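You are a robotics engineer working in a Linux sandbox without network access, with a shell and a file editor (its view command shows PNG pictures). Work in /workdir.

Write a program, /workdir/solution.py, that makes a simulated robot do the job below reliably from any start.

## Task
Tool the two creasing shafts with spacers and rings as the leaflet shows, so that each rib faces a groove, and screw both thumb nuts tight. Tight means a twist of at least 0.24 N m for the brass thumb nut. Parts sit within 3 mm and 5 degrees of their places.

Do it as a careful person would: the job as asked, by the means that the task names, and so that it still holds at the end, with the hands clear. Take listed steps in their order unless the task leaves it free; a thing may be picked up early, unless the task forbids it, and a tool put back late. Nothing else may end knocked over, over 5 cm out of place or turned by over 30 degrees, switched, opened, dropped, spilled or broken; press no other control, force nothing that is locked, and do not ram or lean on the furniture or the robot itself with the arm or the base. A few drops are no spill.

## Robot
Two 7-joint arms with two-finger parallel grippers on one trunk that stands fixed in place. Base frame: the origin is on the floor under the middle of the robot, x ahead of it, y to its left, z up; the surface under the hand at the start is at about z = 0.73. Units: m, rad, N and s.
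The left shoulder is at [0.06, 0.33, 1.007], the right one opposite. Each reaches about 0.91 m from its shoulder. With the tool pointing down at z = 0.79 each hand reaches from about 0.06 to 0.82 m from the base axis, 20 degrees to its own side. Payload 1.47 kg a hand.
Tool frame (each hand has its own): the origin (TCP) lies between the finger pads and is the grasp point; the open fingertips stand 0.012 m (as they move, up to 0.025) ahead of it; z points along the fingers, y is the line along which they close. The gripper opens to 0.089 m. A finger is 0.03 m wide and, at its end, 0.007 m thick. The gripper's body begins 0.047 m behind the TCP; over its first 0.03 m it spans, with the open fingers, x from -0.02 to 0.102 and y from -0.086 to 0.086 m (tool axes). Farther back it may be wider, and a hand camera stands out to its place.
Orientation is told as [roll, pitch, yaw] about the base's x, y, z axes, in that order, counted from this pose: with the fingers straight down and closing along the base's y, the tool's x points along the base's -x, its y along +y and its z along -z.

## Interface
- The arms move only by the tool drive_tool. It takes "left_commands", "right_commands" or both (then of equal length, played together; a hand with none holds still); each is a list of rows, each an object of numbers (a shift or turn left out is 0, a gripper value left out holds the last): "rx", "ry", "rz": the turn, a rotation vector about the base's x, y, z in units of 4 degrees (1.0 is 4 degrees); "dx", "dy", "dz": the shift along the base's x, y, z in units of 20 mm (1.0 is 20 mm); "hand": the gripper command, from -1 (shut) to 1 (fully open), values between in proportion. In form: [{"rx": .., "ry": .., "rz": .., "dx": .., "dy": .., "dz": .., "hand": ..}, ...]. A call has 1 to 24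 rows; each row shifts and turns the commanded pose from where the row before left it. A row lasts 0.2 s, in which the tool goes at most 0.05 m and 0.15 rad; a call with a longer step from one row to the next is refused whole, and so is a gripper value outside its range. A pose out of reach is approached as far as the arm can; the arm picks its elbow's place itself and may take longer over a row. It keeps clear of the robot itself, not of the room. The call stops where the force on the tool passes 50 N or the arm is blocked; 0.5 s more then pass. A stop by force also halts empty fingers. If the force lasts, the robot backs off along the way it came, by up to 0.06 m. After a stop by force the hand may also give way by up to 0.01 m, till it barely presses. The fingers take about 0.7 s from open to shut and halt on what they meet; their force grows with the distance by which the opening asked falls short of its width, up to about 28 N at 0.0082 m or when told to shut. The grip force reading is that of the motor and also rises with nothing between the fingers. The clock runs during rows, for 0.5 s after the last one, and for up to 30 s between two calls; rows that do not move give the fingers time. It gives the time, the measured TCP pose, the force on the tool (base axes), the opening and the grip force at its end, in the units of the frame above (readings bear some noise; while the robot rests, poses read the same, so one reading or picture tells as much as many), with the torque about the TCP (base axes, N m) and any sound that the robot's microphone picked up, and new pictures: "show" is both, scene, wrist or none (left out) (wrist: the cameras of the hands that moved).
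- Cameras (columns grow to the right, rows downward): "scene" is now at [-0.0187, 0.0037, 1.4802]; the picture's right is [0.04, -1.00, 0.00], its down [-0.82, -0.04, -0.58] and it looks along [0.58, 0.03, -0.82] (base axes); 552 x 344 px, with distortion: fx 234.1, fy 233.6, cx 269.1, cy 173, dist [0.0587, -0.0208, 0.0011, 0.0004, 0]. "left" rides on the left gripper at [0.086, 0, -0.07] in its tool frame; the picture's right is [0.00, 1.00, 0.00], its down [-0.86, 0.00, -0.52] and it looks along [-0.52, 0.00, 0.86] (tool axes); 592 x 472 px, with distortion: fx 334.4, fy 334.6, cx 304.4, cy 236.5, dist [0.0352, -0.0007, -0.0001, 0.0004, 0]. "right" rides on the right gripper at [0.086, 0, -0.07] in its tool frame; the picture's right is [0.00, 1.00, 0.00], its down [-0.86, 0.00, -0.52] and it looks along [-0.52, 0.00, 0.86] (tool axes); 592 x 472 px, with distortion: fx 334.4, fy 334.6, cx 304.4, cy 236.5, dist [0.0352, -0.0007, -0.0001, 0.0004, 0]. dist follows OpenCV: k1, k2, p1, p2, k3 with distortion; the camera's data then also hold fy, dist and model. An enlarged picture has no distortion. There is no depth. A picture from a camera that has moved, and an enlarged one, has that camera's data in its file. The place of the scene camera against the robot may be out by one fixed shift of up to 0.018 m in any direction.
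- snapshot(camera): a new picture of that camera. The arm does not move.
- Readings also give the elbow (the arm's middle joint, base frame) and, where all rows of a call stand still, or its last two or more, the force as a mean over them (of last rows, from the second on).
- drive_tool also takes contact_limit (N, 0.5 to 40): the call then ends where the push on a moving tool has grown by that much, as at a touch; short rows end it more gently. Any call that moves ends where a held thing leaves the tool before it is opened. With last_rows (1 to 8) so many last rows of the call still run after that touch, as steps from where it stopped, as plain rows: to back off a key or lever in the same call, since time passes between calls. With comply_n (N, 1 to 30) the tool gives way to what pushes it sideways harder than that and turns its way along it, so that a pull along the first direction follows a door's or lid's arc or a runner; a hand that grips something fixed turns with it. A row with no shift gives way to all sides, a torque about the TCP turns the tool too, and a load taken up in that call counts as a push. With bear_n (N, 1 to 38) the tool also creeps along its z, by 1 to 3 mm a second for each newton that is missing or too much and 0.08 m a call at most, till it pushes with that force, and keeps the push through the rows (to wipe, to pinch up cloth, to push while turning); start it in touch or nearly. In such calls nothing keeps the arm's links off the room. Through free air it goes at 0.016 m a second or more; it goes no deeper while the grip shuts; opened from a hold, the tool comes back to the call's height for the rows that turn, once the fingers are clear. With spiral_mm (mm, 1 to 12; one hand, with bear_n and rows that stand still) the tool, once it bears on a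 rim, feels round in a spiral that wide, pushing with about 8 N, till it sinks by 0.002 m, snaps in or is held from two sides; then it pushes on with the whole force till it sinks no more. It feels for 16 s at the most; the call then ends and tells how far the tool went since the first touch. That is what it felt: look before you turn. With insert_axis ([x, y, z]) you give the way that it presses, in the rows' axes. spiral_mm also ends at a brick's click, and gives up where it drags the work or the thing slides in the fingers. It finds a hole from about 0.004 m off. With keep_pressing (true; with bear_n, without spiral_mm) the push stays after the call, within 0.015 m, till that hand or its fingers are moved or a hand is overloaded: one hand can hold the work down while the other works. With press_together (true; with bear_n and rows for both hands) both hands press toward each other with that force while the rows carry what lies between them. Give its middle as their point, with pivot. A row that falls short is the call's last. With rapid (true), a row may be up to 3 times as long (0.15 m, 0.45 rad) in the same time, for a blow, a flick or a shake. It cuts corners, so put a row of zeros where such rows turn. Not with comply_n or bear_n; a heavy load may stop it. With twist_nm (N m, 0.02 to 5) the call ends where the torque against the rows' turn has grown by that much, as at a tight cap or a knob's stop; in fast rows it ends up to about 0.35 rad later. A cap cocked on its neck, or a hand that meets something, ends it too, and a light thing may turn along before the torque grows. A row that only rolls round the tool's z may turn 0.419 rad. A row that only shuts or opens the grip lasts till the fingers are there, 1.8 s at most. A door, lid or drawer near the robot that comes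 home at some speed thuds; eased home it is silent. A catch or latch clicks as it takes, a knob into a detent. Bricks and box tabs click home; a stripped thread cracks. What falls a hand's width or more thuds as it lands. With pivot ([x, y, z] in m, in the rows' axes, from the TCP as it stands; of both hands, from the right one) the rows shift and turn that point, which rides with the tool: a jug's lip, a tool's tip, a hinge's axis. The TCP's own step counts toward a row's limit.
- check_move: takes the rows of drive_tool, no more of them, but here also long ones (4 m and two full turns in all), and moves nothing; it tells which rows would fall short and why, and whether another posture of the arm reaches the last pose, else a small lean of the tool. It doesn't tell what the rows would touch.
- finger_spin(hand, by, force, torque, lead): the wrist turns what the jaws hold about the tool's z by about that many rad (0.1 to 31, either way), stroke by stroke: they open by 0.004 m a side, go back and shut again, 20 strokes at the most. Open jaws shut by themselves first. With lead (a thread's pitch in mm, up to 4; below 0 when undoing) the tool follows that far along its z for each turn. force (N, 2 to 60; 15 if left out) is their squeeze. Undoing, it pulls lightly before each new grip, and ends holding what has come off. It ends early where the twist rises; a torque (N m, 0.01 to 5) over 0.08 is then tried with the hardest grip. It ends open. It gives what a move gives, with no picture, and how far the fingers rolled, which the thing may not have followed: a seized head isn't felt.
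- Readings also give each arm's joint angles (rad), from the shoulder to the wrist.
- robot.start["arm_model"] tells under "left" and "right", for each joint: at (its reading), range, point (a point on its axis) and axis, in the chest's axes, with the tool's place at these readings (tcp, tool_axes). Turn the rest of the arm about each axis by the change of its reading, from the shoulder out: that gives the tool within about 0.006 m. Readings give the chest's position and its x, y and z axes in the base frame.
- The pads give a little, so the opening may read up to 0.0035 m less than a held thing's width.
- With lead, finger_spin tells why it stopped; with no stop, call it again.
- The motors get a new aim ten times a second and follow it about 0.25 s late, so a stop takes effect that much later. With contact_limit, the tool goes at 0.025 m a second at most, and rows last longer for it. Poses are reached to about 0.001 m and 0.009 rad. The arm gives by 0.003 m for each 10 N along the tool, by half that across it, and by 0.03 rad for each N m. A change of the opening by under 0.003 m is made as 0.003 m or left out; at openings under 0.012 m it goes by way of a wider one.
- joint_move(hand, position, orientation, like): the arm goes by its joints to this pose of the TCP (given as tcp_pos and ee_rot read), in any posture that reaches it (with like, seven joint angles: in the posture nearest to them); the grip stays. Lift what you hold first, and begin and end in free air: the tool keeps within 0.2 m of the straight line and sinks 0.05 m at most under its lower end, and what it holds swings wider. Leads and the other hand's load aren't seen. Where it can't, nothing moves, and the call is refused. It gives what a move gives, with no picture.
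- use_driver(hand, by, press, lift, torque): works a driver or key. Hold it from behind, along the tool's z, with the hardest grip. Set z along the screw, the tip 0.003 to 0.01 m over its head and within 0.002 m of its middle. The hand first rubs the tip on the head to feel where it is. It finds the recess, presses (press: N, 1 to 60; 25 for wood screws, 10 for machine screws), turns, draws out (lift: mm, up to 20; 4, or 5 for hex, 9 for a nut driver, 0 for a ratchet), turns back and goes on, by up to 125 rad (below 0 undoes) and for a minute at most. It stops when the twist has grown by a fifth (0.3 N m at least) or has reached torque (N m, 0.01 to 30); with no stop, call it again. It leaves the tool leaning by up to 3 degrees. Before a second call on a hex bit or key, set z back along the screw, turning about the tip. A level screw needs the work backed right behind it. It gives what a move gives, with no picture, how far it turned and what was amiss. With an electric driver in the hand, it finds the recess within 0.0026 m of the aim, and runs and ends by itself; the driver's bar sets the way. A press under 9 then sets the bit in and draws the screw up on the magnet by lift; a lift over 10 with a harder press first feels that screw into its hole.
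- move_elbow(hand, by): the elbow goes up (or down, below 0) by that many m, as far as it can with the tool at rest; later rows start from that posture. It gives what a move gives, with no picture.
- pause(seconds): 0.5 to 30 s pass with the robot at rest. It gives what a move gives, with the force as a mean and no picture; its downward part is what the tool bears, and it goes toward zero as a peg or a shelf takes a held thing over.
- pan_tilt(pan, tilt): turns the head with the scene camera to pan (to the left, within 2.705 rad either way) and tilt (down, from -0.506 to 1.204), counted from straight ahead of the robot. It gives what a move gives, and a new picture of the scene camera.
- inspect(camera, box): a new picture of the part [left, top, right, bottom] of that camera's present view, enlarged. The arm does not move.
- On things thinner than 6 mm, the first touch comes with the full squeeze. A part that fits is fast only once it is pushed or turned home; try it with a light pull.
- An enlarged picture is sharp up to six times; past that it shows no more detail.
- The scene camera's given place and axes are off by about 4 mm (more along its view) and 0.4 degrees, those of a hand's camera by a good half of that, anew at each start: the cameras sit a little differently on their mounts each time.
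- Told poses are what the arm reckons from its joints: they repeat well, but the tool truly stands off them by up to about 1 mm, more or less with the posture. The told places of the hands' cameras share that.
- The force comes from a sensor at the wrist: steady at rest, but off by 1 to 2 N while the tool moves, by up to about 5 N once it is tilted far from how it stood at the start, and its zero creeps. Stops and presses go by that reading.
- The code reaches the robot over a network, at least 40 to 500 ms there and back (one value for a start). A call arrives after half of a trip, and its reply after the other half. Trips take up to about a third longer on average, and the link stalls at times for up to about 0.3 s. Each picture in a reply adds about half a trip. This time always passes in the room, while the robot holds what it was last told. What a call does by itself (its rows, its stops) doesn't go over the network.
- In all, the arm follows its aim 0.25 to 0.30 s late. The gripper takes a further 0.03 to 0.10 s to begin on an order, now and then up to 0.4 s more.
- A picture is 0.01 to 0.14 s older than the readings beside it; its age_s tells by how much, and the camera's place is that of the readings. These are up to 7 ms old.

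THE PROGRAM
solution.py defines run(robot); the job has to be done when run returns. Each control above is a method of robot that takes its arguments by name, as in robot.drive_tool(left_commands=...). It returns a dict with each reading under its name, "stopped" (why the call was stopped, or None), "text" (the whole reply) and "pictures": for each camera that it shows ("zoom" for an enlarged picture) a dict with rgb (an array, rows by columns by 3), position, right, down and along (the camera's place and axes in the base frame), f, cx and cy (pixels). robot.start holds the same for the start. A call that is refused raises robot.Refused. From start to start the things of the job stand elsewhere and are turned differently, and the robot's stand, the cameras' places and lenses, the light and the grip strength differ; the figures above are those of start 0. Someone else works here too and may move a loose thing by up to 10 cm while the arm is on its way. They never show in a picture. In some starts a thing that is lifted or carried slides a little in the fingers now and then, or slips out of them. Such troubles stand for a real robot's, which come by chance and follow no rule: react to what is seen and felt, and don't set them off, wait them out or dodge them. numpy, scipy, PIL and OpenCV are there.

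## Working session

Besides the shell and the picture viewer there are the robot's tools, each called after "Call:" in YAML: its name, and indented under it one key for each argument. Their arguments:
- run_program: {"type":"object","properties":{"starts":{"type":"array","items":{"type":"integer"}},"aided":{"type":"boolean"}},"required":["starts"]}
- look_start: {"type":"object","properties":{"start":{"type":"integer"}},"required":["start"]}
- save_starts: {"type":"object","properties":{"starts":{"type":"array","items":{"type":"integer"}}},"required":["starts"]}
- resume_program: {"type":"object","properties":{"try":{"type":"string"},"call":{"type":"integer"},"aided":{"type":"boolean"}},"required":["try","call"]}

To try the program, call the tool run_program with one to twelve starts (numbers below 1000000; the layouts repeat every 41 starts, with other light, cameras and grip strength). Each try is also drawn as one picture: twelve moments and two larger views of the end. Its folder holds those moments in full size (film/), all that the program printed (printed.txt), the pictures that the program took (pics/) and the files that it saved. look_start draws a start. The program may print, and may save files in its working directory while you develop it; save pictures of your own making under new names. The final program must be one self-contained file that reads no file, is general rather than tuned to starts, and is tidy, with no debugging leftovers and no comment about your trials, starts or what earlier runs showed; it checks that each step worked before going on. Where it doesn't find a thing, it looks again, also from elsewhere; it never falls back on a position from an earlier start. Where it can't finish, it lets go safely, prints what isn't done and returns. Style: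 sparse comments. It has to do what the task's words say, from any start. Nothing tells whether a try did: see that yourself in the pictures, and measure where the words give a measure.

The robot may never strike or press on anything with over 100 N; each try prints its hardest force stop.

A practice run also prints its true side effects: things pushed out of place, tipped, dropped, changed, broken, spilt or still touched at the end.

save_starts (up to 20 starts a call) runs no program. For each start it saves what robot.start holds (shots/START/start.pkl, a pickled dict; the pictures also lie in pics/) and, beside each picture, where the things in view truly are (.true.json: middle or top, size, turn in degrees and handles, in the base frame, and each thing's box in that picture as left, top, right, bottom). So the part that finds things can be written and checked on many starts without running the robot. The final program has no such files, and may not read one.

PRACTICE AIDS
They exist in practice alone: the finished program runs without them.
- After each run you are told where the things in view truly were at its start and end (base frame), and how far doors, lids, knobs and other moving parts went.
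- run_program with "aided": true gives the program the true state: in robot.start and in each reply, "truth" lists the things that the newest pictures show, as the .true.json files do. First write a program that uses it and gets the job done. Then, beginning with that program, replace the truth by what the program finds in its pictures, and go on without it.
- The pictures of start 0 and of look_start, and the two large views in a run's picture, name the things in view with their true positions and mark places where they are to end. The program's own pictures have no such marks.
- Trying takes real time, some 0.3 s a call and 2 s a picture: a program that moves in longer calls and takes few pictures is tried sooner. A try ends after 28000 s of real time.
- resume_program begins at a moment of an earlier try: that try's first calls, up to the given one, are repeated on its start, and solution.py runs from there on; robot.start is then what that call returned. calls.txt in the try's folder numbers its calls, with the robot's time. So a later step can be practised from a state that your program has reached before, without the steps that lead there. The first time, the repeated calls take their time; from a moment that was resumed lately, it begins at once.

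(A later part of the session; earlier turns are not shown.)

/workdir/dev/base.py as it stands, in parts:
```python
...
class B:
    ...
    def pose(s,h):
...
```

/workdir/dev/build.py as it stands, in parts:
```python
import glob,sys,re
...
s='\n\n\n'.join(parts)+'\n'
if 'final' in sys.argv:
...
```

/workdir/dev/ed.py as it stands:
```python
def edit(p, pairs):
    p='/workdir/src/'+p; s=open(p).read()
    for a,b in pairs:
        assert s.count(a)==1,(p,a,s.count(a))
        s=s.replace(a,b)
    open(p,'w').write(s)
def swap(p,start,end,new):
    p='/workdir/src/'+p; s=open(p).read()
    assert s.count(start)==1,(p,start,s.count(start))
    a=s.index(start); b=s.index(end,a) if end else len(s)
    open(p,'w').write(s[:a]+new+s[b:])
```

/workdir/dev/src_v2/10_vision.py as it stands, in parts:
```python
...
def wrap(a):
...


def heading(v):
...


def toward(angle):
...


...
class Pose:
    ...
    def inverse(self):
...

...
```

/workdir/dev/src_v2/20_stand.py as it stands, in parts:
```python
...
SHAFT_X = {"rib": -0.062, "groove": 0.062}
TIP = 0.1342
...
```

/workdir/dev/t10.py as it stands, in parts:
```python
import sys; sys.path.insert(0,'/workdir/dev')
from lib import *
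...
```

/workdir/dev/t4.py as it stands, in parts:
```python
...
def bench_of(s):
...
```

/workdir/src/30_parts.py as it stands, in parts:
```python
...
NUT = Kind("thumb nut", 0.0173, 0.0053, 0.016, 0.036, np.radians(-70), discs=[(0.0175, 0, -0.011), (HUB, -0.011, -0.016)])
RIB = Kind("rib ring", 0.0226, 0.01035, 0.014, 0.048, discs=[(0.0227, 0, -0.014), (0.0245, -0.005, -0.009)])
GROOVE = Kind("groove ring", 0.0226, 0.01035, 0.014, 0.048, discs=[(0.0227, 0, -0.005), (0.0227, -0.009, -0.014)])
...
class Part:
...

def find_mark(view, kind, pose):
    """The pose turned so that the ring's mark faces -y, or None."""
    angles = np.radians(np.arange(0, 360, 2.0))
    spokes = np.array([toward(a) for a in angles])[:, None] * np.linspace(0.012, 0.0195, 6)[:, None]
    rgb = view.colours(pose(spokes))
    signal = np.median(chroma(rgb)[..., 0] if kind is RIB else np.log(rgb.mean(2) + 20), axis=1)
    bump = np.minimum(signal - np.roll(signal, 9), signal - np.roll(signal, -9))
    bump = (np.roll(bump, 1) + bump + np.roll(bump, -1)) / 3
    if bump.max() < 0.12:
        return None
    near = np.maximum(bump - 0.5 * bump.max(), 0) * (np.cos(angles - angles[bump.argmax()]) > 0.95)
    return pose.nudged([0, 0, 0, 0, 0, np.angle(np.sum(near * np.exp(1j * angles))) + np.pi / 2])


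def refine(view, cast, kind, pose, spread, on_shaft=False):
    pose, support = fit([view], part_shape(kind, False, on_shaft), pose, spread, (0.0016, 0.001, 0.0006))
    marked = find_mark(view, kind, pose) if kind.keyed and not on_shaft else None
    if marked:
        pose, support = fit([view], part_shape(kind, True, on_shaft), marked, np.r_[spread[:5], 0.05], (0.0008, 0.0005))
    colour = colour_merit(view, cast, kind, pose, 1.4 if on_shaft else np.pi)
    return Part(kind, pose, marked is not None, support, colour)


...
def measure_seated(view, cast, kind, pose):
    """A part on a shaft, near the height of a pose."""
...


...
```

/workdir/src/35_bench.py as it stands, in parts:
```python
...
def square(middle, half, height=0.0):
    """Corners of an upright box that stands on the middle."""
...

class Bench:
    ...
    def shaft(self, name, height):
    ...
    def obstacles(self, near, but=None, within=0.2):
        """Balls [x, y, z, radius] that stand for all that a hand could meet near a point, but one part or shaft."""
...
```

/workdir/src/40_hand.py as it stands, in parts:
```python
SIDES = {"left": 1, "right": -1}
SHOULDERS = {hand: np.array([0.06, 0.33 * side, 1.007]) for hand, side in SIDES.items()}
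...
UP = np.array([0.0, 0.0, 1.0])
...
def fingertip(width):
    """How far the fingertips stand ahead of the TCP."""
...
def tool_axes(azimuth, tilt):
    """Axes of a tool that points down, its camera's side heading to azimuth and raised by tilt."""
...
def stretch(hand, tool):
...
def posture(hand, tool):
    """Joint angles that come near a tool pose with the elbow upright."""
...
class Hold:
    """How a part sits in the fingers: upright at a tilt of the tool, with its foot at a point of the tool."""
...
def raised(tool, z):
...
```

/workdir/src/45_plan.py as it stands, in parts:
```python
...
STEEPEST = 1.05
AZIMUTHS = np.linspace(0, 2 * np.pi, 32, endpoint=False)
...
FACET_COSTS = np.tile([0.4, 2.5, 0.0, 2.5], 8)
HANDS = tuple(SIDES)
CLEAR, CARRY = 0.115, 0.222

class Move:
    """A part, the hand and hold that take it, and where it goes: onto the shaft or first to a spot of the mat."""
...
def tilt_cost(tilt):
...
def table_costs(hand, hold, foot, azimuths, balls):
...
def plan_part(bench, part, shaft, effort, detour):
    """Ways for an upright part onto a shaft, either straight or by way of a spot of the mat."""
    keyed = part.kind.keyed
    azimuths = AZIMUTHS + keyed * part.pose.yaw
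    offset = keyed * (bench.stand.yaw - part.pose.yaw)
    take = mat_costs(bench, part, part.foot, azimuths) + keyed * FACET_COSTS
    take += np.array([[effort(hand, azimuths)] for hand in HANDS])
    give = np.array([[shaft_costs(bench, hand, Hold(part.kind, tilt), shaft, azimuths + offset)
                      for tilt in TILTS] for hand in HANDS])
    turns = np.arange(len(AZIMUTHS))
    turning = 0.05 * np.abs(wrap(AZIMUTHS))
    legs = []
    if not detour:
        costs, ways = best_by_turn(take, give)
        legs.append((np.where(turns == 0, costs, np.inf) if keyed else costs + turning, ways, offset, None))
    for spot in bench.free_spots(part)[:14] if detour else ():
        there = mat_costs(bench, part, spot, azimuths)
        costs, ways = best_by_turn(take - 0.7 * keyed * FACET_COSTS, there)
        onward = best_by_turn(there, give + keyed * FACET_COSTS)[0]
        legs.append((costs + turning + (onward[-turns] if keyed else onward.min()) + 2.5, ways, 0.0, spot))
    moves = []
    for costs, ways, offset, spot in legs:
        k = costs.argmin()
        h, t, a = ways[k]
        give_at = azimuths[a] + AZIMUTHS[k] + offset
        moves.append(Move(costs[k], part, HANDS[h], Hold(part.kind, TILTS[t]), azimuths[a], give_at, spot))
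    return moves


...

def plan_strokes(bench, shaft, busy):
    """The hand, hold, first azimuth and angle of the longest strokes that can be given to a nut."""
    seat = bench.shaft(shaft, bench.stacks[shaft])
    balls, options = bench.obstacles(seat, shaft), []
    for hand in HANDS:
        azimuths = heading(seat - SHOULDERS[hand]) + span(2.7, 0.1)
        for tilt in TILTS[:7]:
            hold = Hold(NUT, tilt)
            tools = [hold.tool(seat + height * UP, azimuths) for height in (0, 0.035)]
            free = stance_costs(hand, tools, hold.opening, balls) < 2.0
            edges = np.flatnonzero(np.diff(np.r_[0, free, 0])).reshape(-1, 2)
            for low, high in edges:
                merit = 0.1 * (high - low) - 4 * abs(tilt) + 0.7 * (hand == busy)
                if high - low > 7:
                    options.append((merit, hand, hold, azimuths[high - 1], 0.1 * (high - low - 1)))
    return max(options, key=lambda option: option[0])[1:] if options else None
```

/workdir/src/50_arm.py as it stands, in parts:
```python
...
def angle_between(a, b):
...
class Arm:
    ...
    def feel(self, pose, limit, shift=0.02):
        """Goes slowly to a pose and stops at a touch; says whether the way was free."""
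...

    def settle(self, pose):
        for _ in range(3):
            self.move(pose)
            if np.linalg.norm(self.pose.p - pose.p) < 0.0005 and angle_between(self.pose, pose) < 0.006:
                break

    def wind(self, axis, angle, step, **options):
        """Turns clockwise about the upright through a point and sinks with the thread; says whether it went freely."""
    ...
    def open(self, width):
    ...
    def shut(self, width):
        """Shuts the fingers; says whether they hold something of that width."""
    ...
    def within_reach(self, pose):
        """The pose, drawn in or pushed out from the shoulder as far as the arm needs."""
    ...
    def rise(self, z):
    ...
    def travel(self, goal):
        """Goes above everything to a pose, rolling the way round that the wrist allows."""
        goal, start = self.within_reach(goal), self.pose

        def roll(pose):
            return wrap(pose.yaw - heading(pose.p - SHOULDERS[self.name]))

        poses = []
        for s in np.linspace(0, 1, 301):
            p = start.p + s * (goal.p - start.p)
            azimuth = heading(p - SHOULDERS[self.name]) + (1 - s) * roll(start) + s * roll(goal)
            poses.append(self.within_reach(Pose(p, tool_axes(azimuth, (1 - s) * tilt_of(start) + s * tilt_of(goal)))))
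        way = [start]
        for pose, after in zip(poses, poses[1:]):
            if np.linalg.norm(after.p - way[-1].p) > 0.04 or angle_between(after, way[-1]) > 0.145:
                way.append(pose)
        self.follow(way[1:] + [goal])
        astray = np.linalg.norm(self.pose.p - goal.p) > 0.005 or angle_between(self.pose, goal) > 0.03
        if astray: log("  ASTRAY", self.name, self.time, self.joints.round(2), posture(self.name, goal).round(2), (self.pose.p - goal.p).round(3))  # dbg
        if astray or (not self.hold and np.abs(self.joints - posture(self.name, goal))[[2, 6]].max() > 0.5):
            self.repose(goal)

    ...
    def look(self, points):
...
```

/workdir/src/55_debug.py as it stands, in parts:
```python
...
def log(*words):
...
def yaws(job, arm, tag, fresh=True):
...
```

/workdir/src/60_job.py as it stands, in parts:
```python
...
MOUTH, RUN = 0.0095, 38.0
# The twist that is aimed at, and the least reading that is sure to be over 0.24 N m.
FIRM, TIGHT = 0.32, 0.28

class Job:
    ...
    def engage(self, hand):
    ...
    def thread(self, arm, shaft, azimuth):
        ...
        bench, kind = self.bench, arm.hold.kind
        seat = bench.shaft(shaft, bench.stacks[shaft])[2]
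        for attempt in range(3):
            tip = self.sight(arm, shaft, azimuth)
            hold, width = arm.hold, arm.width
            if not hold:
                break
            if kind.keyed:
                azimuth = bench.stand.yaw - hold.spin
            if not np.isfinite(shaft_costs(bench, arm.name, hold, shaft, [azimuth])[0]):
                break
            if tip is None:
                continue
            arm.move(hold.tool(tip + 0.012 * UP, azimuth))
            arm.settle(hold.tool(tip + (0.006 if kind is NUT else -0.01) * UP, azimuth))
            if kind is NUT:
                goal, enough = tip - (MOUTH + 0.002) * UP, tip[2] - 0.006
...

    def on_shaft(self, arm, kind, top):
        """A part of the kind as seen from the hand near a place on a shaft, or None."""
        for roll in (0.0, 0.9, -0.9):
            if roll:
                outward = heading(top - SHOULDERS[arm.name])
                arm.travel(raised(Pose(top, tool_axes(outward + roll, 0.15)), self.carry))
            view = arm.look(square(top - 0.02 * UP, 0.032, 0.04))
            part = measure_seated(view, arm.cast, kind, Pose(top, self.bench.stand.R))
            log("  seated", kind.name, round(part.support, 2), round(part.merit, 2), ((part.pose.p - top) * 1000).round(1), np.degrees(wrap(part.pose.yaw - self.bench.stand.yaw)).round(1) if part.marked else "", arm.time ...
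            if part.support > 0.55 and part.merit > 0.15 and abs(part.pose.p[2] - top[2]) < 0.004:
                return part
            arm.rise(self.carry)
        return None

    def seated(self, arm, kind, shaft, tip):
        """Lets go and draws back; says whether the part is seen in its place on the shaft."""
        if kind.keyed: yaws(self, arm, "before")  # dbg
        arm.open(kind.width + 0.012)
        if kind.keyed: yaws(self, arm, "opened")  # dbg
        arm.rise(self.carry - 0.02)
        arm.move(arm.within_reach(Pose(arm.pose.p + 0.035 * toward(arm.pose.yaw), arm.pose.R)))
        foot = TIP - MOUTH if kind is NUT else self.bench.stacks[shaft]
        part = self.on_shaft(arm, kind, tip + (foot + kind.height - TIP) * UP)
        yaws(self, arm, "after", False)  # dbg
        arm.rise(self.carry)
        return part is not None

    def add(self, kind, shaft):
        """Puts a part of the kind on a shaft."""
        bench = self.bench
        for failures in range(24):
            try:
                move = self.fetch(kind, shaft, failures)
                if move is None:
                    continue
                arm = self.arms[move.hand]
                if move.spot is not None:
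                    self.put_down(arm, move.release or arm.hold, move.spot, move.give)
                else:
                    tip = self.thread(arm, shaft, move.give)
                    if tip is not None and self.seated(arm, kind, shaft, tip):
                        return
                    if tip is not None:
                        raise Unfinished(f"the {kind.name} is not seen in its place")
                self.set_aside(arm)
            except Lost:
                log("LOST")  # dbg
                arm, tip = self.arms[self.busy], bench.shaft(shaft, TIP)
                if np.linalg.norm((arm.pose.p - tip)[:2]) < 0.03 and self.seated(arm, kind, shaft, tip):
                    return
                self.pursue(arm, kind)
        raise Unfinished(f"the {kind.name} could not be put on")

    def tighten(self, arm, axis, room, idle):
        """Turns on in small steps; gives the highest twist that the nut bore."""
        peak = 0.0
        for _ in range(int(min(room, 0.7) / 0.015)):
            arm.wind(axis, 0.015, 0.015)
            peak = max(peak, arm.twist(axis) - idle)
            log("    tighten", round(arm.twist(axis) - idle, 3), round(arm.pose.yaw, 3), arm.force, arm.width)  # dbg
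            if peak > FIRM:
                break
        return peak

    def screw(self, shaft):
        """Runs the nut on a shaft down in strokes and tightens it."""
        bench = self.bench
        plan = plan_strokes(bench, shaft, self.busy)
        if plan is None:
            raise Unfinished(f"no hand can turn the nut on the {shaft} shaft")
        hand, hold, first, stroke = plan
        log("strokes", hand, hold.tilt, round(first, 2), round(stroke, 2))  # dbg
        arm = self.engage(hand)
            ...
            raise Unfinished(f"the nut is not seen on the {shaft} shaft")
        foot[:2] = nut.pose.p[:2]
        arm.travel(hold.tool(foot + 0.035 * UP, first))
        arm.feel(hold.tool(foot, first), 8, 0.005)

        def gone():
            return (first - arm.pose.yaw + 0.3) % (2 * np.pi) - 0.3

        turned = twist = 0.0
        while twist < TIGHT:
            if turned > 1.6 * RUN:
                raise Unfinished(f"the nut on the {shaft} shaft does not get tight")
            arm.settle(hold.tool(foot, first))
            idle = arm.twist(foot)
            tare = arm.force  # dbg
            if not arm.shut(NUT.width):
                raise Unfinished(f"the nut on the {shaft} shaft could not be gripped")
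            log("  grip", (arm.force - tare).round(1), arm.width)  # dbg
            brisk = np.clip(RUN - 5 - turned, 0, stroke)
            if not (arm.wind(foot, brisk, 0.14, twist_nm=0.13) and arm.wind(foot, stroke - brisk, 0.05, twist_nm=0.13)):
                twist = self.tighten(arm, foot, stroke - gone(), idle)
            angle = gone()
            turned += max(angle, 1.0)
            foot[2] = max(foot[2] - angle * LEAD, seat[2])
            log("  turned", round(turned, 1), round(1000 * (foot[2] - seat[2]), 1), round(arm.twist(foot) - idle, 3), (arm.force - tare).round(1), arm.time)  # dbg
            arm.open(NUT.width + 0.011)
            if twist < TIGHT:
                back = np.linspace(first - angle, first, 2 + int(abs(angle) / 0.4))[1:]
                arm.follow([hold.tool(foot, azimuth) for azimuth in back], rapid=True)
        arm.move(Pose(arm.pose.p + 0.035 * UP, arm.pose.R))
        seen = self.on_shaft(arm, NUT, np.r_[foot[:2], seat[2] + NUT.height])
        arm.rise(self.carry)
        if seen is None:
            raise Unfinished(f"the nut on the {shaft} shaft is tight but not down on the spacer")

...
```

```bash
cd /workdir && cp -r src dev/src_v3
cat > /tmp/e.py <<'E'
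import sys; sys.path.insert(0,'/workdir/dev')
from ed import *
edit('30_parts.py',[
('''def find_mark(view, kind, pose):
    """The pose turned so that the ring's mark faces -y, or None."""''','''def find_mark(view, kind, pose, within):
    """The pose turned by at most an angle so that the ring's mark faces -y, or None."""'''),
('''    bump = (np.roll(bump, 1) + bump + np.roll(bump, -1)) / 3
''','''    bump = (np.roll(bump, 1) + bump + np.roll(bump, -1)) / 3 * (np.abs(wrap(angles + np.pi / 2)) <= within)
'''),
("    marked = find_mark(view, kind, pose) if kind.keyed and not on_shaft else None\n",
 "    in_view = not on_shaft or pose.inverse()(view.camera.p)[1] < 0\n    marked = find_mark(view, kind, pose, 0.25 if on_shaft else np.pi) if kind.keyed and in_view else None\n"),
])
edit('45_plan.py',[('''HANDS = tuple(SIDES)
''','''# Rings are set a little ahead in their play, because the nut drags them round.
AHEAD = 0.03
HANDS = tuple(SIDES)
'''),
("offset = keyed * (bench.stand.yaw - part.pose.yaw)","offset = keyed * (bench.stand.yaw + AHEAD - part.pose.yaw)"),
('''def plan_strokes(''','''def plan_squaring(bench, ring, busy):
    """Moves that close the pads on the sides of a ring on a shaft with the palm beside the shaft, the best first."""
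    kind, azimuths = ring.kind, bench.stand.yaw + AHEAD + AZIMUTHS[2::4]
    balls, moves = bench.obstacles(ring.foot, within=0.3), []
    for hand, tilt in itertools.product(HANDS, (0.0, 0.38, -0.38, -0.62, STEEPEST)):
        middle = np.array([-0.006 * tilt, 0, fingertip(kind.width) - 0.0085])
        hold = Hold.above(kind, tilt, middle, kind.height / 2, kind.width)
        off = np.abs(wrap(azimuths - heading(ring.foot - SHOULDERS[hand])))
        costs = table_costs(hand, hold, ring.foot, azimuths, balls) + tilt_cost(tilt) + 0.8 * (hand != busy)
        if tilt == STEEPEST:
            cramped = stretch(hand, hold.tool(ring.foot, azimuths)) < 0.22
            costs = np.where((off > 1.3) | cramped, np.inf, costs + off)
        moves += [Move(cost, ring, hand, hold, azimuth, None) for cost, azimuth in zip(costs, azimuths) if cost < 20]
    return sorted(moves, key=lambda move: move.cost)


def plan_strokes(''')])
edit('50_arm.py',[('''    def settle(self, pose):
        for _ in range(3):
            self.move(pose)
            if np.linalg.norm(self.pose.p - pose.p) < 0.0005 and angle_between(self.pose, pose) < 0.006:
                break
''','''    def at(self, pose, shift, angle):
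        return np.linalg.norm(self.pose.p - pose.p) < shift and angle_between(self.pose, pose) < angle

    def settle(self, pose):
        for _ in range(3):
            self.move(pose)
            if self.at(pose, 0.0005, 0.006):
                break
'''),("astray = np.linalg.norm(self.pose.p - goal.p) > 0.005 or angle_between(self.pose, goal) > 0.03","astray = not self.at(goal, 0.005, 0.03)")])
edit('60_job.py',[("azimuth = bench.stand.yaw - hold.spin","azimuth = bench.stand.yaw + AHEAD - hold.spin"),
("FIRM, TIGHT = 0.32, 0.28","FIRM, TIGHT = 0.33, 0.29")])
swap('60_job.py','    def on_shaft(self','    def add(self','''    def on_shaft(self, arm, kind, top):
        """A part of the kind as seen from the hand near a place on a shaft, or None; a ring is seen from its mark's side."""
        stand, outward = self.bench.stand, heading(top - SHOULDERS[arm.name])
        side = np.clip(wrap(stand.yaw - np.pi / 2 - outward), -2.1, 2.1) * kind.keyed
        aside = stand.inverse()((arm.pose * arm.eye).p)[1] < -0.02 or not kind.keyed
        found = None
        for roll in (None, 0.0, 0.6, -0.6)[not aside:]:
            if roll is not None:
                arm.rise(self.carry)
                arm.travel(raised(Pose(top, tool_axes(outward + side + roll, 0.06)), self.carry))
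            view = arm.look(square(top - 0.02 * UP, 0.032, 0.04))
            part = measure_seated(view, arm.cast, kind, Pose(top, stand.R))
            log("  seated", kind.name, round(part.support, 2), round(part.merit, 2), ((part.pose.p - top) * 1000).round(1), np.degrees(wrap(part.pose.yaw - stand.yaw)).round(1) if part.marked else "", arm.time)  # dbg
            yaws(self, arm, "after", False)  # dbg
            if part.support > 0.55 and part.merit > 0.15 and abs(part.pose.p[2] - top[2]) < 0.004:
                found = part
                if part.marked == kind.keyed:
                    break
        return found

    def seated(self, arm, kind, shaft, tip):
        """Lets go and draws back; says whether the part is seen in its place on the shaft."""
        if kind.keyed: yaws(self, arm, "before")  # dbg
        arm.open(kind.width + 0.012)
        if kind.keyed: yaws(self, arm, "opened")  # dbg
        arm.rise(self.carry - 0.02)
        arm.move(arm.within_reach(Pose(arm.pose.p + 0.035 * toward(arm.pose.yaw), arm.pose.R)))
        foot = TIP - MOUTH if kind is NUT else self.bench.stacks[shaft]
        top = tip + (foot + kind.height - TIP) * UP
        part = self.on_shaft(arm, kind, top)
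        arm.rise(self.carry)
        if part and kind.keyed:
            self.square_up(part, top)
        return part is not None

    def square_up(self, ring, top):
        """A ring can turn in its play as it drops down the shaft; a squeeze on its sides turns it back."""
        bench, kind = self.bench, ring.kind

        def askew():
            return abs(wrap(ring.pose.yaw - bench.stand.yaw - AHEAD)) if ring.marked else np.inf

        if askew() < 0.03:
            return
        for move in plan_squaring(bench, Part(kind, Pose(top)), self.busy)[:4]:
            log("square", move.hand, move.hold.tilt, round(wrap(move.take - heading(top - SHOULDERS[move.hand])), 2), round(move.cost, 1))  # dbg
            arm, tool = self.engage(move.hand), move.hold.tool(move.part.foot, move.take)
            arm.open(move.hold.opening)
            arm.travel(raised(tool, self.carry))
            above = Pose(tool.p + 0.01 * UP, tool.R)
            if arm.at(raised(tool, self.carry), 0.04, 0.03) and arm.feel(above, 6, 0.005) and arm.at(above, 0.003, 0.03):
                arm.settle(tool)
                tare = arm.force  # dbg
                arm.shut(kind.width)
                log("  squeezed", arm.width, (arm.force - tare).round(1), arm.torque, ((arm.pose.p - tool.p) * 1000).round(1), arm.joints.round(2), posture(arm.name, tool).round(2))  # dbg
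                arm.open(move.hold.opening)
            arm.rise(self.carry)
            arm.travel(raised(Pose(top, tool_axes(move.take, 0.06)), self.carry))
            ring = self.on_shaft(arm, kind, top) or ring
            if askew() < 0.035:
                return
        if askew() > 0.08:
            print(f"A {kind.name} is not seen to be square with its shaft.")

''')
swap('60_job.py','    def tighten(self','    def screw(self','''    def tighten(self, arm, axis, room, idle):
        """Turns on slowly until the twist is firm or the room is used up; gives the highest twist that the nut bore."""
        start, peak = arm.pose.yaw, 0.0
        for _ in range(12):
            twist, left = arm.twist(axis) - idle, min(room, 0.9) - wrap(start - arm.pose.yaw)
            peak = max(peak, twist)
            log("    tighten", round(twist, 3), round(arm.pose.yaw, 3), arm.force, arm.width)  # dbg
            if peak > FIRM or left < 0.02:
                break
            arm.wind(axis, min(left, 0.19), 0.008, twist_nm=max(FIRM - twist, 0.04))
        return peak

''')
edit('60_job.py',[('''        turned = twist = 0.0
        while twist < TIGHT:
''','''        turned, proofs = 0.0, 0
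        while proofs < 2:
'''),('''            brisk = np.clip(RUN - 5 - turned, 0, stroke)
''','''            brisk, twist = np.clip(RUN - 5 - turned, 0, stroke), 0.0
'''),
('''            if not (arm.wind(foot, brisk, 0.14, twist_nm=0.13) and arm.wind(foot, stroke - brisk, 0.05, twist_nm=0.13)):
                twist = self.tighten(arm, foot, stroke - gone(), idle)
''','''            if proofs or not (arm.wind(foot, brisk, 0.14, twist_nm=0.13) and arm.wind(foot, stroke - brisk, 0.05, twist_nm=0.13)):
                twist = self.tighten(arm, foot, stroke - gone(), idle)
            proofs += twist > TIGHT
'''),
('''            if twist < TIGHT:
                back =''','''            if proofs < 2:
                back =''')])
E
python3 /tmp/e.py; sed -n '/def screw/,/def work/p' src/60_job.py; cat dev/t4.py
```

```text
    def screw(self, shaft):
        """Runs the nut on a shaft down in strokes and tightens it."""
        bench = self.bench
        plan = plan_strokes(bench, shaft, self.busy)
        if plan is None:
            raise Unfinished(f"no hand can turn the nut on the {shaft} shaft")
        hand, hold, first, stroke = plan
        log("strokes", hand, hold.tilt, round(first, 2), round(stroke, 2))  # dbg
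        arm = self.engage(hand)
        seat, foot = bench.shaft(shaft, bench.stacks[shaft]), bench.shaft(shaft, TIP - MOUTH)
        arm.open(hold.opening)
        arm.travel(raised(hold.tool(foot, first), self.carry))
        arm.move(hold.tool(foot + 0.035 * UP, first))
        nut = self.on_shaft(arm, NUT, foot + NUT.height * UP)
        if nut is None:
            raise Unfinished(f"the nut is not seen on the {shaft} shaft")
        foot[:2] = nut.pose.p[:2]
        arm.travel(hold.tool(foot + 0.035 * UP, first))
        arm.feel(hold.tool(foot, first), 8, 0.005)

        def gone():
            return (first - arm.pose.yaw + 0.3) % (2 * np.pi) - 0.3

        turned, proofs = 0.0, 0
        while proofs < 2:
            if turned > 1.6 * RUN:
                raise Unfinished(f"the nut on the {shaft} shaft does not get tight")
            arm.settle(hold.tool(foot, first))
            idle = arm.twist(foot)
            tare = arm.force  # dbg
            if not arm.shut(NUT.width):
                raise Unfinished(f"the nut on the {shaft} shaft could not be gripped")
            log("  grip", (arm.force - tare).round(1), arm.width)  # dbg
            brisk, twist = np.clip(RUN - 5 - turned, 0, stroke), 0.0
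            if proofs or not (arm.wind(foot, brisk, 0.14, twist_nm=0.13) and arm.wind(foot, stroke - brisk, 0.05, twist_nm=0.13)):
                twist = self.tighten(arm, foot, stroke - gone(), idle)
            proofs += twist > TIGHT
            angle = gone()
            turned += max(angle, 1.0)
            foot[2] = max(foot[2] - angle * LEAD, seat[2])
            log("  turned", round(turned, 1), round(1000 * (foot[2] - seat[2]), 1), round(arm.twist(foot) - idle, 3), (arm.force - tare).round(1), arm.time)  # dbg
            arm.open(NUT.width + 0.011)
            if proofs < 2:
                back = np.linspace(first - angle, first, 2 + int(abs(angle) / 0.4))[1:]
                arm.follow([hold.tool(foot, azimuth) for azimuth in back], rapid=True)
        arm.move(Pose(arm.pose.p + 0.035 * UP, arm.pose.R))
        seen = self.on_shaft(arm, NUT, np.r_[foot[:2], seat[2] + NUT.height])
        arm.rise(self.carry)
        if seen is None:
            raise Unfinished(f"the nut on the {shaft} shaft is tight but not down on the spacer")

    def work(self):
from lib import *
import time,sys
K={k.name:k for k in KINDS}; K['brass thumb nut']=NUT
LF={0:(.684,.06),1:(.793,-.043),2:(.827,-.105),3:(.779,-.107),4:(.83,-.0),5:(.768,-.087),6:(.677,.008),7:(.821,-.041),8:(.787,.014),9:(.767,-.051),10:(.636,-.048),11:(.767,.026),12:(.76,.141),13:(.671,-.048),14:(.727,.003),15:(.725,-.049),16:(.715,-.04),17:(.584,-.202),18:(.624,-.049),19:(.782,.059),20:(.88,.037),21:(.851,.076),22:(.795,-.013),23:(.761,-.051),24:(.738,-.1),25:(.766,-.048),26:(.83,-.046),27:(.853,.021),28:(.823,.009),29:(.677,-.092),30:(.764,-.124),31:(.826,-.046),32:(.719,-.052),33:(.721,.05),34:(.737,.109),35:(.826,-.036),36:(.749,.015),37:(.75,0),38:(.734,-.108),39:(.827,.145)}
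def bench_of(s):
    T=truth(s); b=Bench(); b.level=0.736
    st=[t for t in T if 'stand' in t['name']][0]
    b.stand=upright([*st['centre'][:2],0.756],np.radians(st['yaw'])); b.leaflet=upright([LF[s][0]-0.01,LF[s][1],0.736])
    b.parts=[Part(K[t['name']],upright([*t['centre'][:2],0.736+K[t['name']].height],np.radians(t['yaw']))) for t in T if t['name'] in K]
    g=b.leaflet(lattice(np.arange(-0.33,0.1,0.015),span(0.36,0.015),[0]))
    for p in b.parts: g=g[np.linalg.norm(g[:,:2]-p.pose.p[:2],axis=1)>0.06]
    b.open_mat=g; b.mat=b.leaflet(lattice(np.arange(-0.365,0.1,0.015),span(0.39,0.015),[0]))
    return b
if __name__=='__main__':
  for s in range(int(sys.argv[1]),int(sys.argv[2])):
    b=bench_of(s); busy=None; tool=Pose([.4,0,1]); out=[]; t0=time.time(); nut=b.loose(NUT)
    for step in (RED,0,GREEN,0,BLUE,0,RED,NUT):
        for shaft in SHAFT_X:
            kind=step or {'rib':RIB,'groove':GROOVE}[shaft]
            if kind is NUT and not b.loose(kind): b.parts+=nut
            for n in range(4):
                if not b.loose(kind): out.append('?'); break
                m=plan_move(b,b.loose(kind),shaft,busy,tool,0)
                if m is None: out.append('FAIL:'+kind.name); break
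                busy=m.hand; b.forget(m.part)
                out.append(f"{m.hand[0]}{np.degrees(m.hold.tilt):.0f}{'>' if m.spot is not None else ''}"+(f'({m.cost:.1f})' if m.cost>4.5 else ''))
                if m.spot is None: tool=m.hold.hover(b.shaft(shaft,TIP),m.give); break
                tool=m.hold.tool(m.spot,m.give); b.parts.append(Part(kind,upright(m.spot+kind.height*UP,m.part.pose.yaw+m.give-m.take)))
            if kind is NUT:
                q=plan_strokes(b,shaft,busy); out.append('FAIL:strokes' if q is None else f'[{q[0][0]} {q[1].tilt} {q[3]:.1f}]')
            b.stacks[shaft]+=kind.height
    print(s,' '.join(out),f'{time.time()-t0:.0f}s',flush=True)
```

```bash
cd /workdir && cat > /tmp/e.py <<'E'
import sys; sys.path.insert(0,'/workdir/dev')
from ed import *
edit('60_job.py',[('''        turned, proofs = 0.0, 0
''','''        begin, turned, proofs = first, 0.0, 0
'''),('''            arm.settle(hold.tool(foot, first))
''','''            arm.settle(hold.tool(foot, begin))
'''),('''            brisk, twist = np.clip(RUN - 5 - turned, 0, stroke), 0.0
''','''            room, twist = stroke - (first - begin), 0.0
            brisk = np.clip(RUN - 5 - turned, 0, room)
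'''),("arm.wind(foot, stroke - brisk, 0.05, twist_nm=0.13)","arm.wind(foot, room - brisk, 0.05, twist_nm=0.13)"),
('''            angle = gone()
''','''            angle = gone() - (first - begin)
'''),
('''                back = np.linspace(first - angle, first, 2 + int(abs(angle) / 0.4))[1:]
''','''                # Once the pads have found two of the nut's twelve sides, they keep to such sides.
                begin = first - gone() % (np.pi / 6) * (twist > TIGHT)
                back = np.linspace(first - gone(), begin, 2 + int(abs(gone()) / 0.4))[1:]
''')])
E
python3 /tmp/e.py; cat > dev/t11.py <<'E'
from t4 import *
for s in range(40):
    b=bench_of(s); out=[]
    for shaft,kind in (('rib',RIB),('groove',GROOVE)):
        for st in (0.012,0.056,0.09):
            b.stacks={k:st+0.014*(k!=shaft) for k in SHAFT_X}
            top=b.shaft(shaft,st+0.014)
            ms=plan_squaring(b,Part(kind,Pose(top)),'left')
            out.append('FAIL' if not ms else '%s%+.2f@%+.1f(%.1f)/%d'%(ms[0].hand[0],ms[0].hold.tilt,wrap(ms[0].take-heading(top-SHOULDERS[ms[0].hand])),ms[0].cost,len(ms)))
    print(s,' '.join(out))
E
cd dev && python3 t11.py
```

```text
0 l+1.05@+0.3(4.7)/7 l+1.05@-0.4(4.7)/6 l+0.00@+1.1(1.2)/59 l+1.05@-0.6(4.9)/2 l+1.05@-0.6(4.9)/2 l+0.00@+1.0(1.2)/44
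1 l+1.05@+0.2(4.6)/5 l+1.05@+0.2(4.5)/5 l+0.00@-0.6(1.5)/44 l+1.05@+0.4(4.7)/5 l+1.05@+0.4(4.7)/5 r+0.00@-1.4(2.0)/35
2 l+1.05@+0.2(4.5)/5 l+1.05@+0.2(4.5)/5 l+0.38@+0.2(2.3)/18 l+1.05@+0.3(4.7)/4 l+1.05@+0.3(4.6)/4 r+0.00@-1.4(2.0)/23
3 l+1.05@+0.3(4.6)/5 l+1.05@+0.3(4.5)/5 l+0.00@-0.5(1.2)/46 l+1.05@+0.4(4.7)/5 l+1.05@+0.4(4.7)/5 r+0.00@-1.5(2.0)/40
4 l+1.05@+0.3(4.6)/5 l+1.05@+0.3(4.6)/5 l+0.00@+2.7(1.6)/45 l+1.05@+0.1(4.5)/5 l+1.05@+0.1(4.4)/5 l+0.00@+2.5(1.2)/45
5 l+1.05@-0.4(4.8)/3 l+1.05@-0.4(4.7)/3 l+0.00@-2.0(1.3)/40 l+1.05@-0.3(4.7)/7 l+1.05@-0.3(4.6)/7 l+0.00@-1.9(1.2)/60
6 l+1.05@-0.5(4.8)/3 l+1.05@-0.5(4.8)/3 l+0.00@-2.1(1.2)/53 l+1.05@-0.3(4.7)/7 l+1.05@-0.3(4.6)/7 l+0.00@-1.9(1.2)/61
7 l+1.05@+0.1(4.5)/5 l+1.05@+0.1(4.4)/5 l+0.00@-0.6(1.3)/41 l+1.05@+0.3(4.6)/5 l+1.05@+0.3(4.6)/5 r+0.00@-1.5(2.0)/31
8 l+1.05@+0.1(4.5)/5 l+1.05@+0.1(4.4)/5 l+0.00@-0.7(1.2)/45 l+1.05@+0.3(4.6)/5 l+1.05@+0.3(4.6)/5 l+0.00@-0.5(1.3)/44
9 l+1.05@+0.2(4.5)/5 l+1.05@+0.2(4.5)/5 l+0.00@-0.6(1.2)/46 l+1.05@+0.3(4.7)/5 l+1.05@+0.3(4.6)/5 r+0.00@-1.5(2.0)/39
10 l+1.05@-0.5(4.9)/2 l+1.05@-0.5(4.8)/2 l+0.00@-2.1(1.2)/50 l+1.05@+0.4(4.7)/6 l+1.05@+0.4(4.7)/6 l+0.00@-2.0(1.2)/66
11 l+1.05@-0.7(5.1)/2 l+1.05@-0.7(5.0)/2 l+0.00@-1.5(1.5)/27 l+1.05@+0.2(4.5)/6 l+1.05@+0.2(4.4)/6 l+0.00@-2.2(1.2)/53
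12 l+1.05@-0.2(4.6)/4 l+1.05@-0.2(4.5)/4 l+0.00@-1.0(1.2)/32 l+1.05@-0.0(4.4)/6 l+1.05@-0.0(4.3)/6 l+0.00@-0.8(1.2)/45
13 r+1.05@+0.2(5.3)/3 r+1.05@+0.2(5.3)/3 l+0.00@-1.8(1.2)/48 l+1.05@-0.2(4.5)/6 l+1.05@-0.2(4.5)/6 l+0.00@-2.5(1.2)/58
14 l+1.05@+0.1(4.5)/5 l+1.05@+0.1(4.4)/5 l+0.00@-0.6(1.2)/51 l+1.05@+0.3(4.7)/5 l+1.05@+0.3(4.6)/5 l+0.00@-0.5(1.2)/52
15 l+1.05@-0.6(5.0)/2 l+1.05@-0.6(4.9)/2 l+0.00@-2.2(1.5)/37 l+1.05@+0.3(4.6)/7 l+1.05@+0.3(4.6)/7 l+0.00@-2.1(1.2)/59
16 l+1.05@+0.2(4.6)/5 l+1.05@+0.2(4.5)/5 l+0.00@-0.6(1.2)/53 l+1.05@+0.4(4.7)/5 l+1.05@+0.4(4.7)/5 l+0.00@-0.4(1.2)/48
17 l+1.05@-0.2(4.5)/4 l+1.05@-0.2(4.5)/4 l+0.00@+1.4(1.2)/55 l+1.05@-0.3(4.7)/3 l+1.05@-0.3(4.6)/3 l+0.00@+1.2(1.2)/51
18 l+1.05@-0.8(5.1)/3 l+1.05@-0.8(5.1)/3 l+0.00@-2.3(1.2)/55 l+1.05@+0.1(4.5)/6 l+1.05@-0.7(5.0)/4 l+0.00@-2.2(1.2)/56
19 l+1.05@+0.0(4.4)/5 l+1.05@+0.0(4.3)/5 l+0.00@-0.8(1.2)/38 l+1.05@+0.2(4.6)/5 l+1.05@+0.2(4.5)/5 l+0.00@-0.6(1.2)/44
20 l+1.05@-0.0(4.4)/5 l+1.05@-0.0(4.3)/5 l+0.00@-0.8(1.4)/28 l+1.05@+0.1(4.5)/5 l+1.05@+0.1(4.4)/5 l+0.38@+0.1(2.3)/18
21 l+1.05@+0.0(4.4)/5 l+1.05@+0.0(4.3)/5 l+0.00@-0.8(1.2)/28 l+1.05@+0.2(4.5)/5 l+1.05@+0.2(4.5)/5 l+0.00@-0.6(2.2)/37
22 l+1.05@-0.2(4.6)/6 l+1.05@-0.2(4.5)/6 l+0.00@+0.6(1.2)/57 l+1.05@-1.0(5.4)/3 l+1.05@-1.0(5.3)/3 r+0.00@-0.5(2.0)/33
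23 l+1.05@+0.3(4.7)/5 l+1.05@+0.3(4.6)/5 r+0.00@+1.7(2.0)/31 l+1.05@+0.2(4.6)/5 l+1.05@+0.2(4.5)/5 r+0.00@+1.5(2.1)/40
24 l+1.05@+0.3(4.6)/6 l+1.05@+0.3(4.6)/6 l+0.00@-0.5(1.2)/53 l+1.05@+0.4(4.8)/5 l+1.05@+0.4(4.7)/5 r+0.00@-1.5(2.0)/49
25 l+1.05@+0.2(4.5)/5 l+1.05@+0.2(4.5)/5 l+0.00@-0.6(1.2)/44 l+1.05@+0.3(4.7)/5 l+1.05@+0.3(4.6)/5 r+0.00@-1.5(2.0)/39
26 l+1.05@-0.7(5.1)/2 l+1.05@-0.7(5.0)/2 l+0.00@-2.3(1.7)/37 l+1.05@+0.1(4.5)/7 l+1.05@+0.1(4.4)/7 l+0.00@-2.2(1.2)/57
27 l+1.05@+0.1(4.4)/5 l+1.05@+0.1(4.4)/5 l+0.00@-0.7(1.2)/32 l+1.05@+0.2(4.6)/5 l+1.05@+0.2(4.5)/5 r+0.00@-1.6(2.0)/32
28 l+1.05@+0.1(4.4)/5 l+1.05@+0.1(4.4)/5 l+0.00@-0.7(1.2)/32 l+1.05@+0.2(4.6)/5 l+1.05@+0.2(4.5)/5 r+0.00@-1.6(2.0)/32
29 l+1.05@-0.3(4.6)/4 l+1.05@-0.3(4.5)/4 l+0.00@+1.3(1.2)/51 l+1.05@-0.4(4.7)/3 l+1.05@-0.4(4.7)/3 r+0.00@+0.0(2.0)/48
30 l+1.05@-0.1(4.4)/5 l+1.05@-0.1(4.3)/5 r+0.00@-1.9(2.0)/40 l+1.05@+0.1(4.5)/5 l+1.05@+0.1(4.4)/5 r+0.00@-1.7(2.0)/36
31 l+1.05@-0.4(4.7)/3 l+1.05@-0.4(4.7)/3 l+0.38@+0.4(2.3)/27 l+1.05@-0.2(4.6)/6 l+1.05@-0.2(4.5)/6 l+0.00@-1.8(1.2)/51
32 l+1.05@+0.2(4.6)/5 l+1.05@+0.2(4.5)/5 l+0.00@-0.6(1.2)/53 l+1.05@+0.4(4.7)/5 l+1.05@+0.4(4.7)/5 l+0.00@-0.4(1.2)/48
33 l+1.05@-0.2(4.6)/5 l+1.05@-0.2(4.5)/5 l+0.00@-0.2(1.2)/46 l+1.05@+0.7(5.0)/4 l+1.05@+0.7(5.0)/4 l+0.00@-0.1(1.2)/42
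34 l+1.05@-0.2(4.6)/4 l+1.05@-0.2(4.5)/4 l+0.00@-1.0(1.2)/38 l+1.05@+0.0(4.4)/6 l+1.05@+0.0(4.3)/6 l+0.00@-0.8(1.2)/56
35 l+1.05@+0.5(4.9)/4 l+1.05@+0.5(4.8)/4 r+0.00@+1.8(2.0)/37 l+1.05@+0.4(4.7)/6 l+1.05@+0.4(4.7)/6 l+0.00@-2.0(1.2)/53
36 l+1.05@+0.0(4.4)/6 l+1.05@+0.0(4.3)/6 l+0.00@+0.0(1.2)/56 l+1.05@+0.9(5.2)/3 l+1.05@+0.9(5.2)/3 l+0.00@+0.1(1.2)/42
37 r+1.05@-0.1(5.3)/4 r+1.05@-0.1(5.2)/4 l+0.00@-2.1(1.2)/50 l+1.05@+0.3(4.6)/6 l+1.05@+0.3(4.6)/6 l+0.00@-2.1(1.2)/59
38 l+1.05@+0.3(4.7)/6 l+1.05@+0.3(4.6)/6 l+0.00@-0.5(1.2)/55 l+1.05@+0.5(4.8)/5 l+1.05@+0.5(4.8)/5 r+0.00@-1.5(2.0)/48
39 l+1.05@+0.8(5.2)/3 l+1.05@+0.8(5.1)/3 l+0.38@+0.0(2.3)/11 l+1.05@-0.0(4.4)/6 l+1.05@-0.0(4.3)/6 l+0.00@-2.4(1.2)/35
```

```bash
cd /workdir && sed -i 's/(0.0, 0.38, -0.38, -0.62, STEEPEST)/(0.0, 0.38, STEEPEST)/' src/45_plan.py && python3 dev/build.py
```

```text
1922 lines
```

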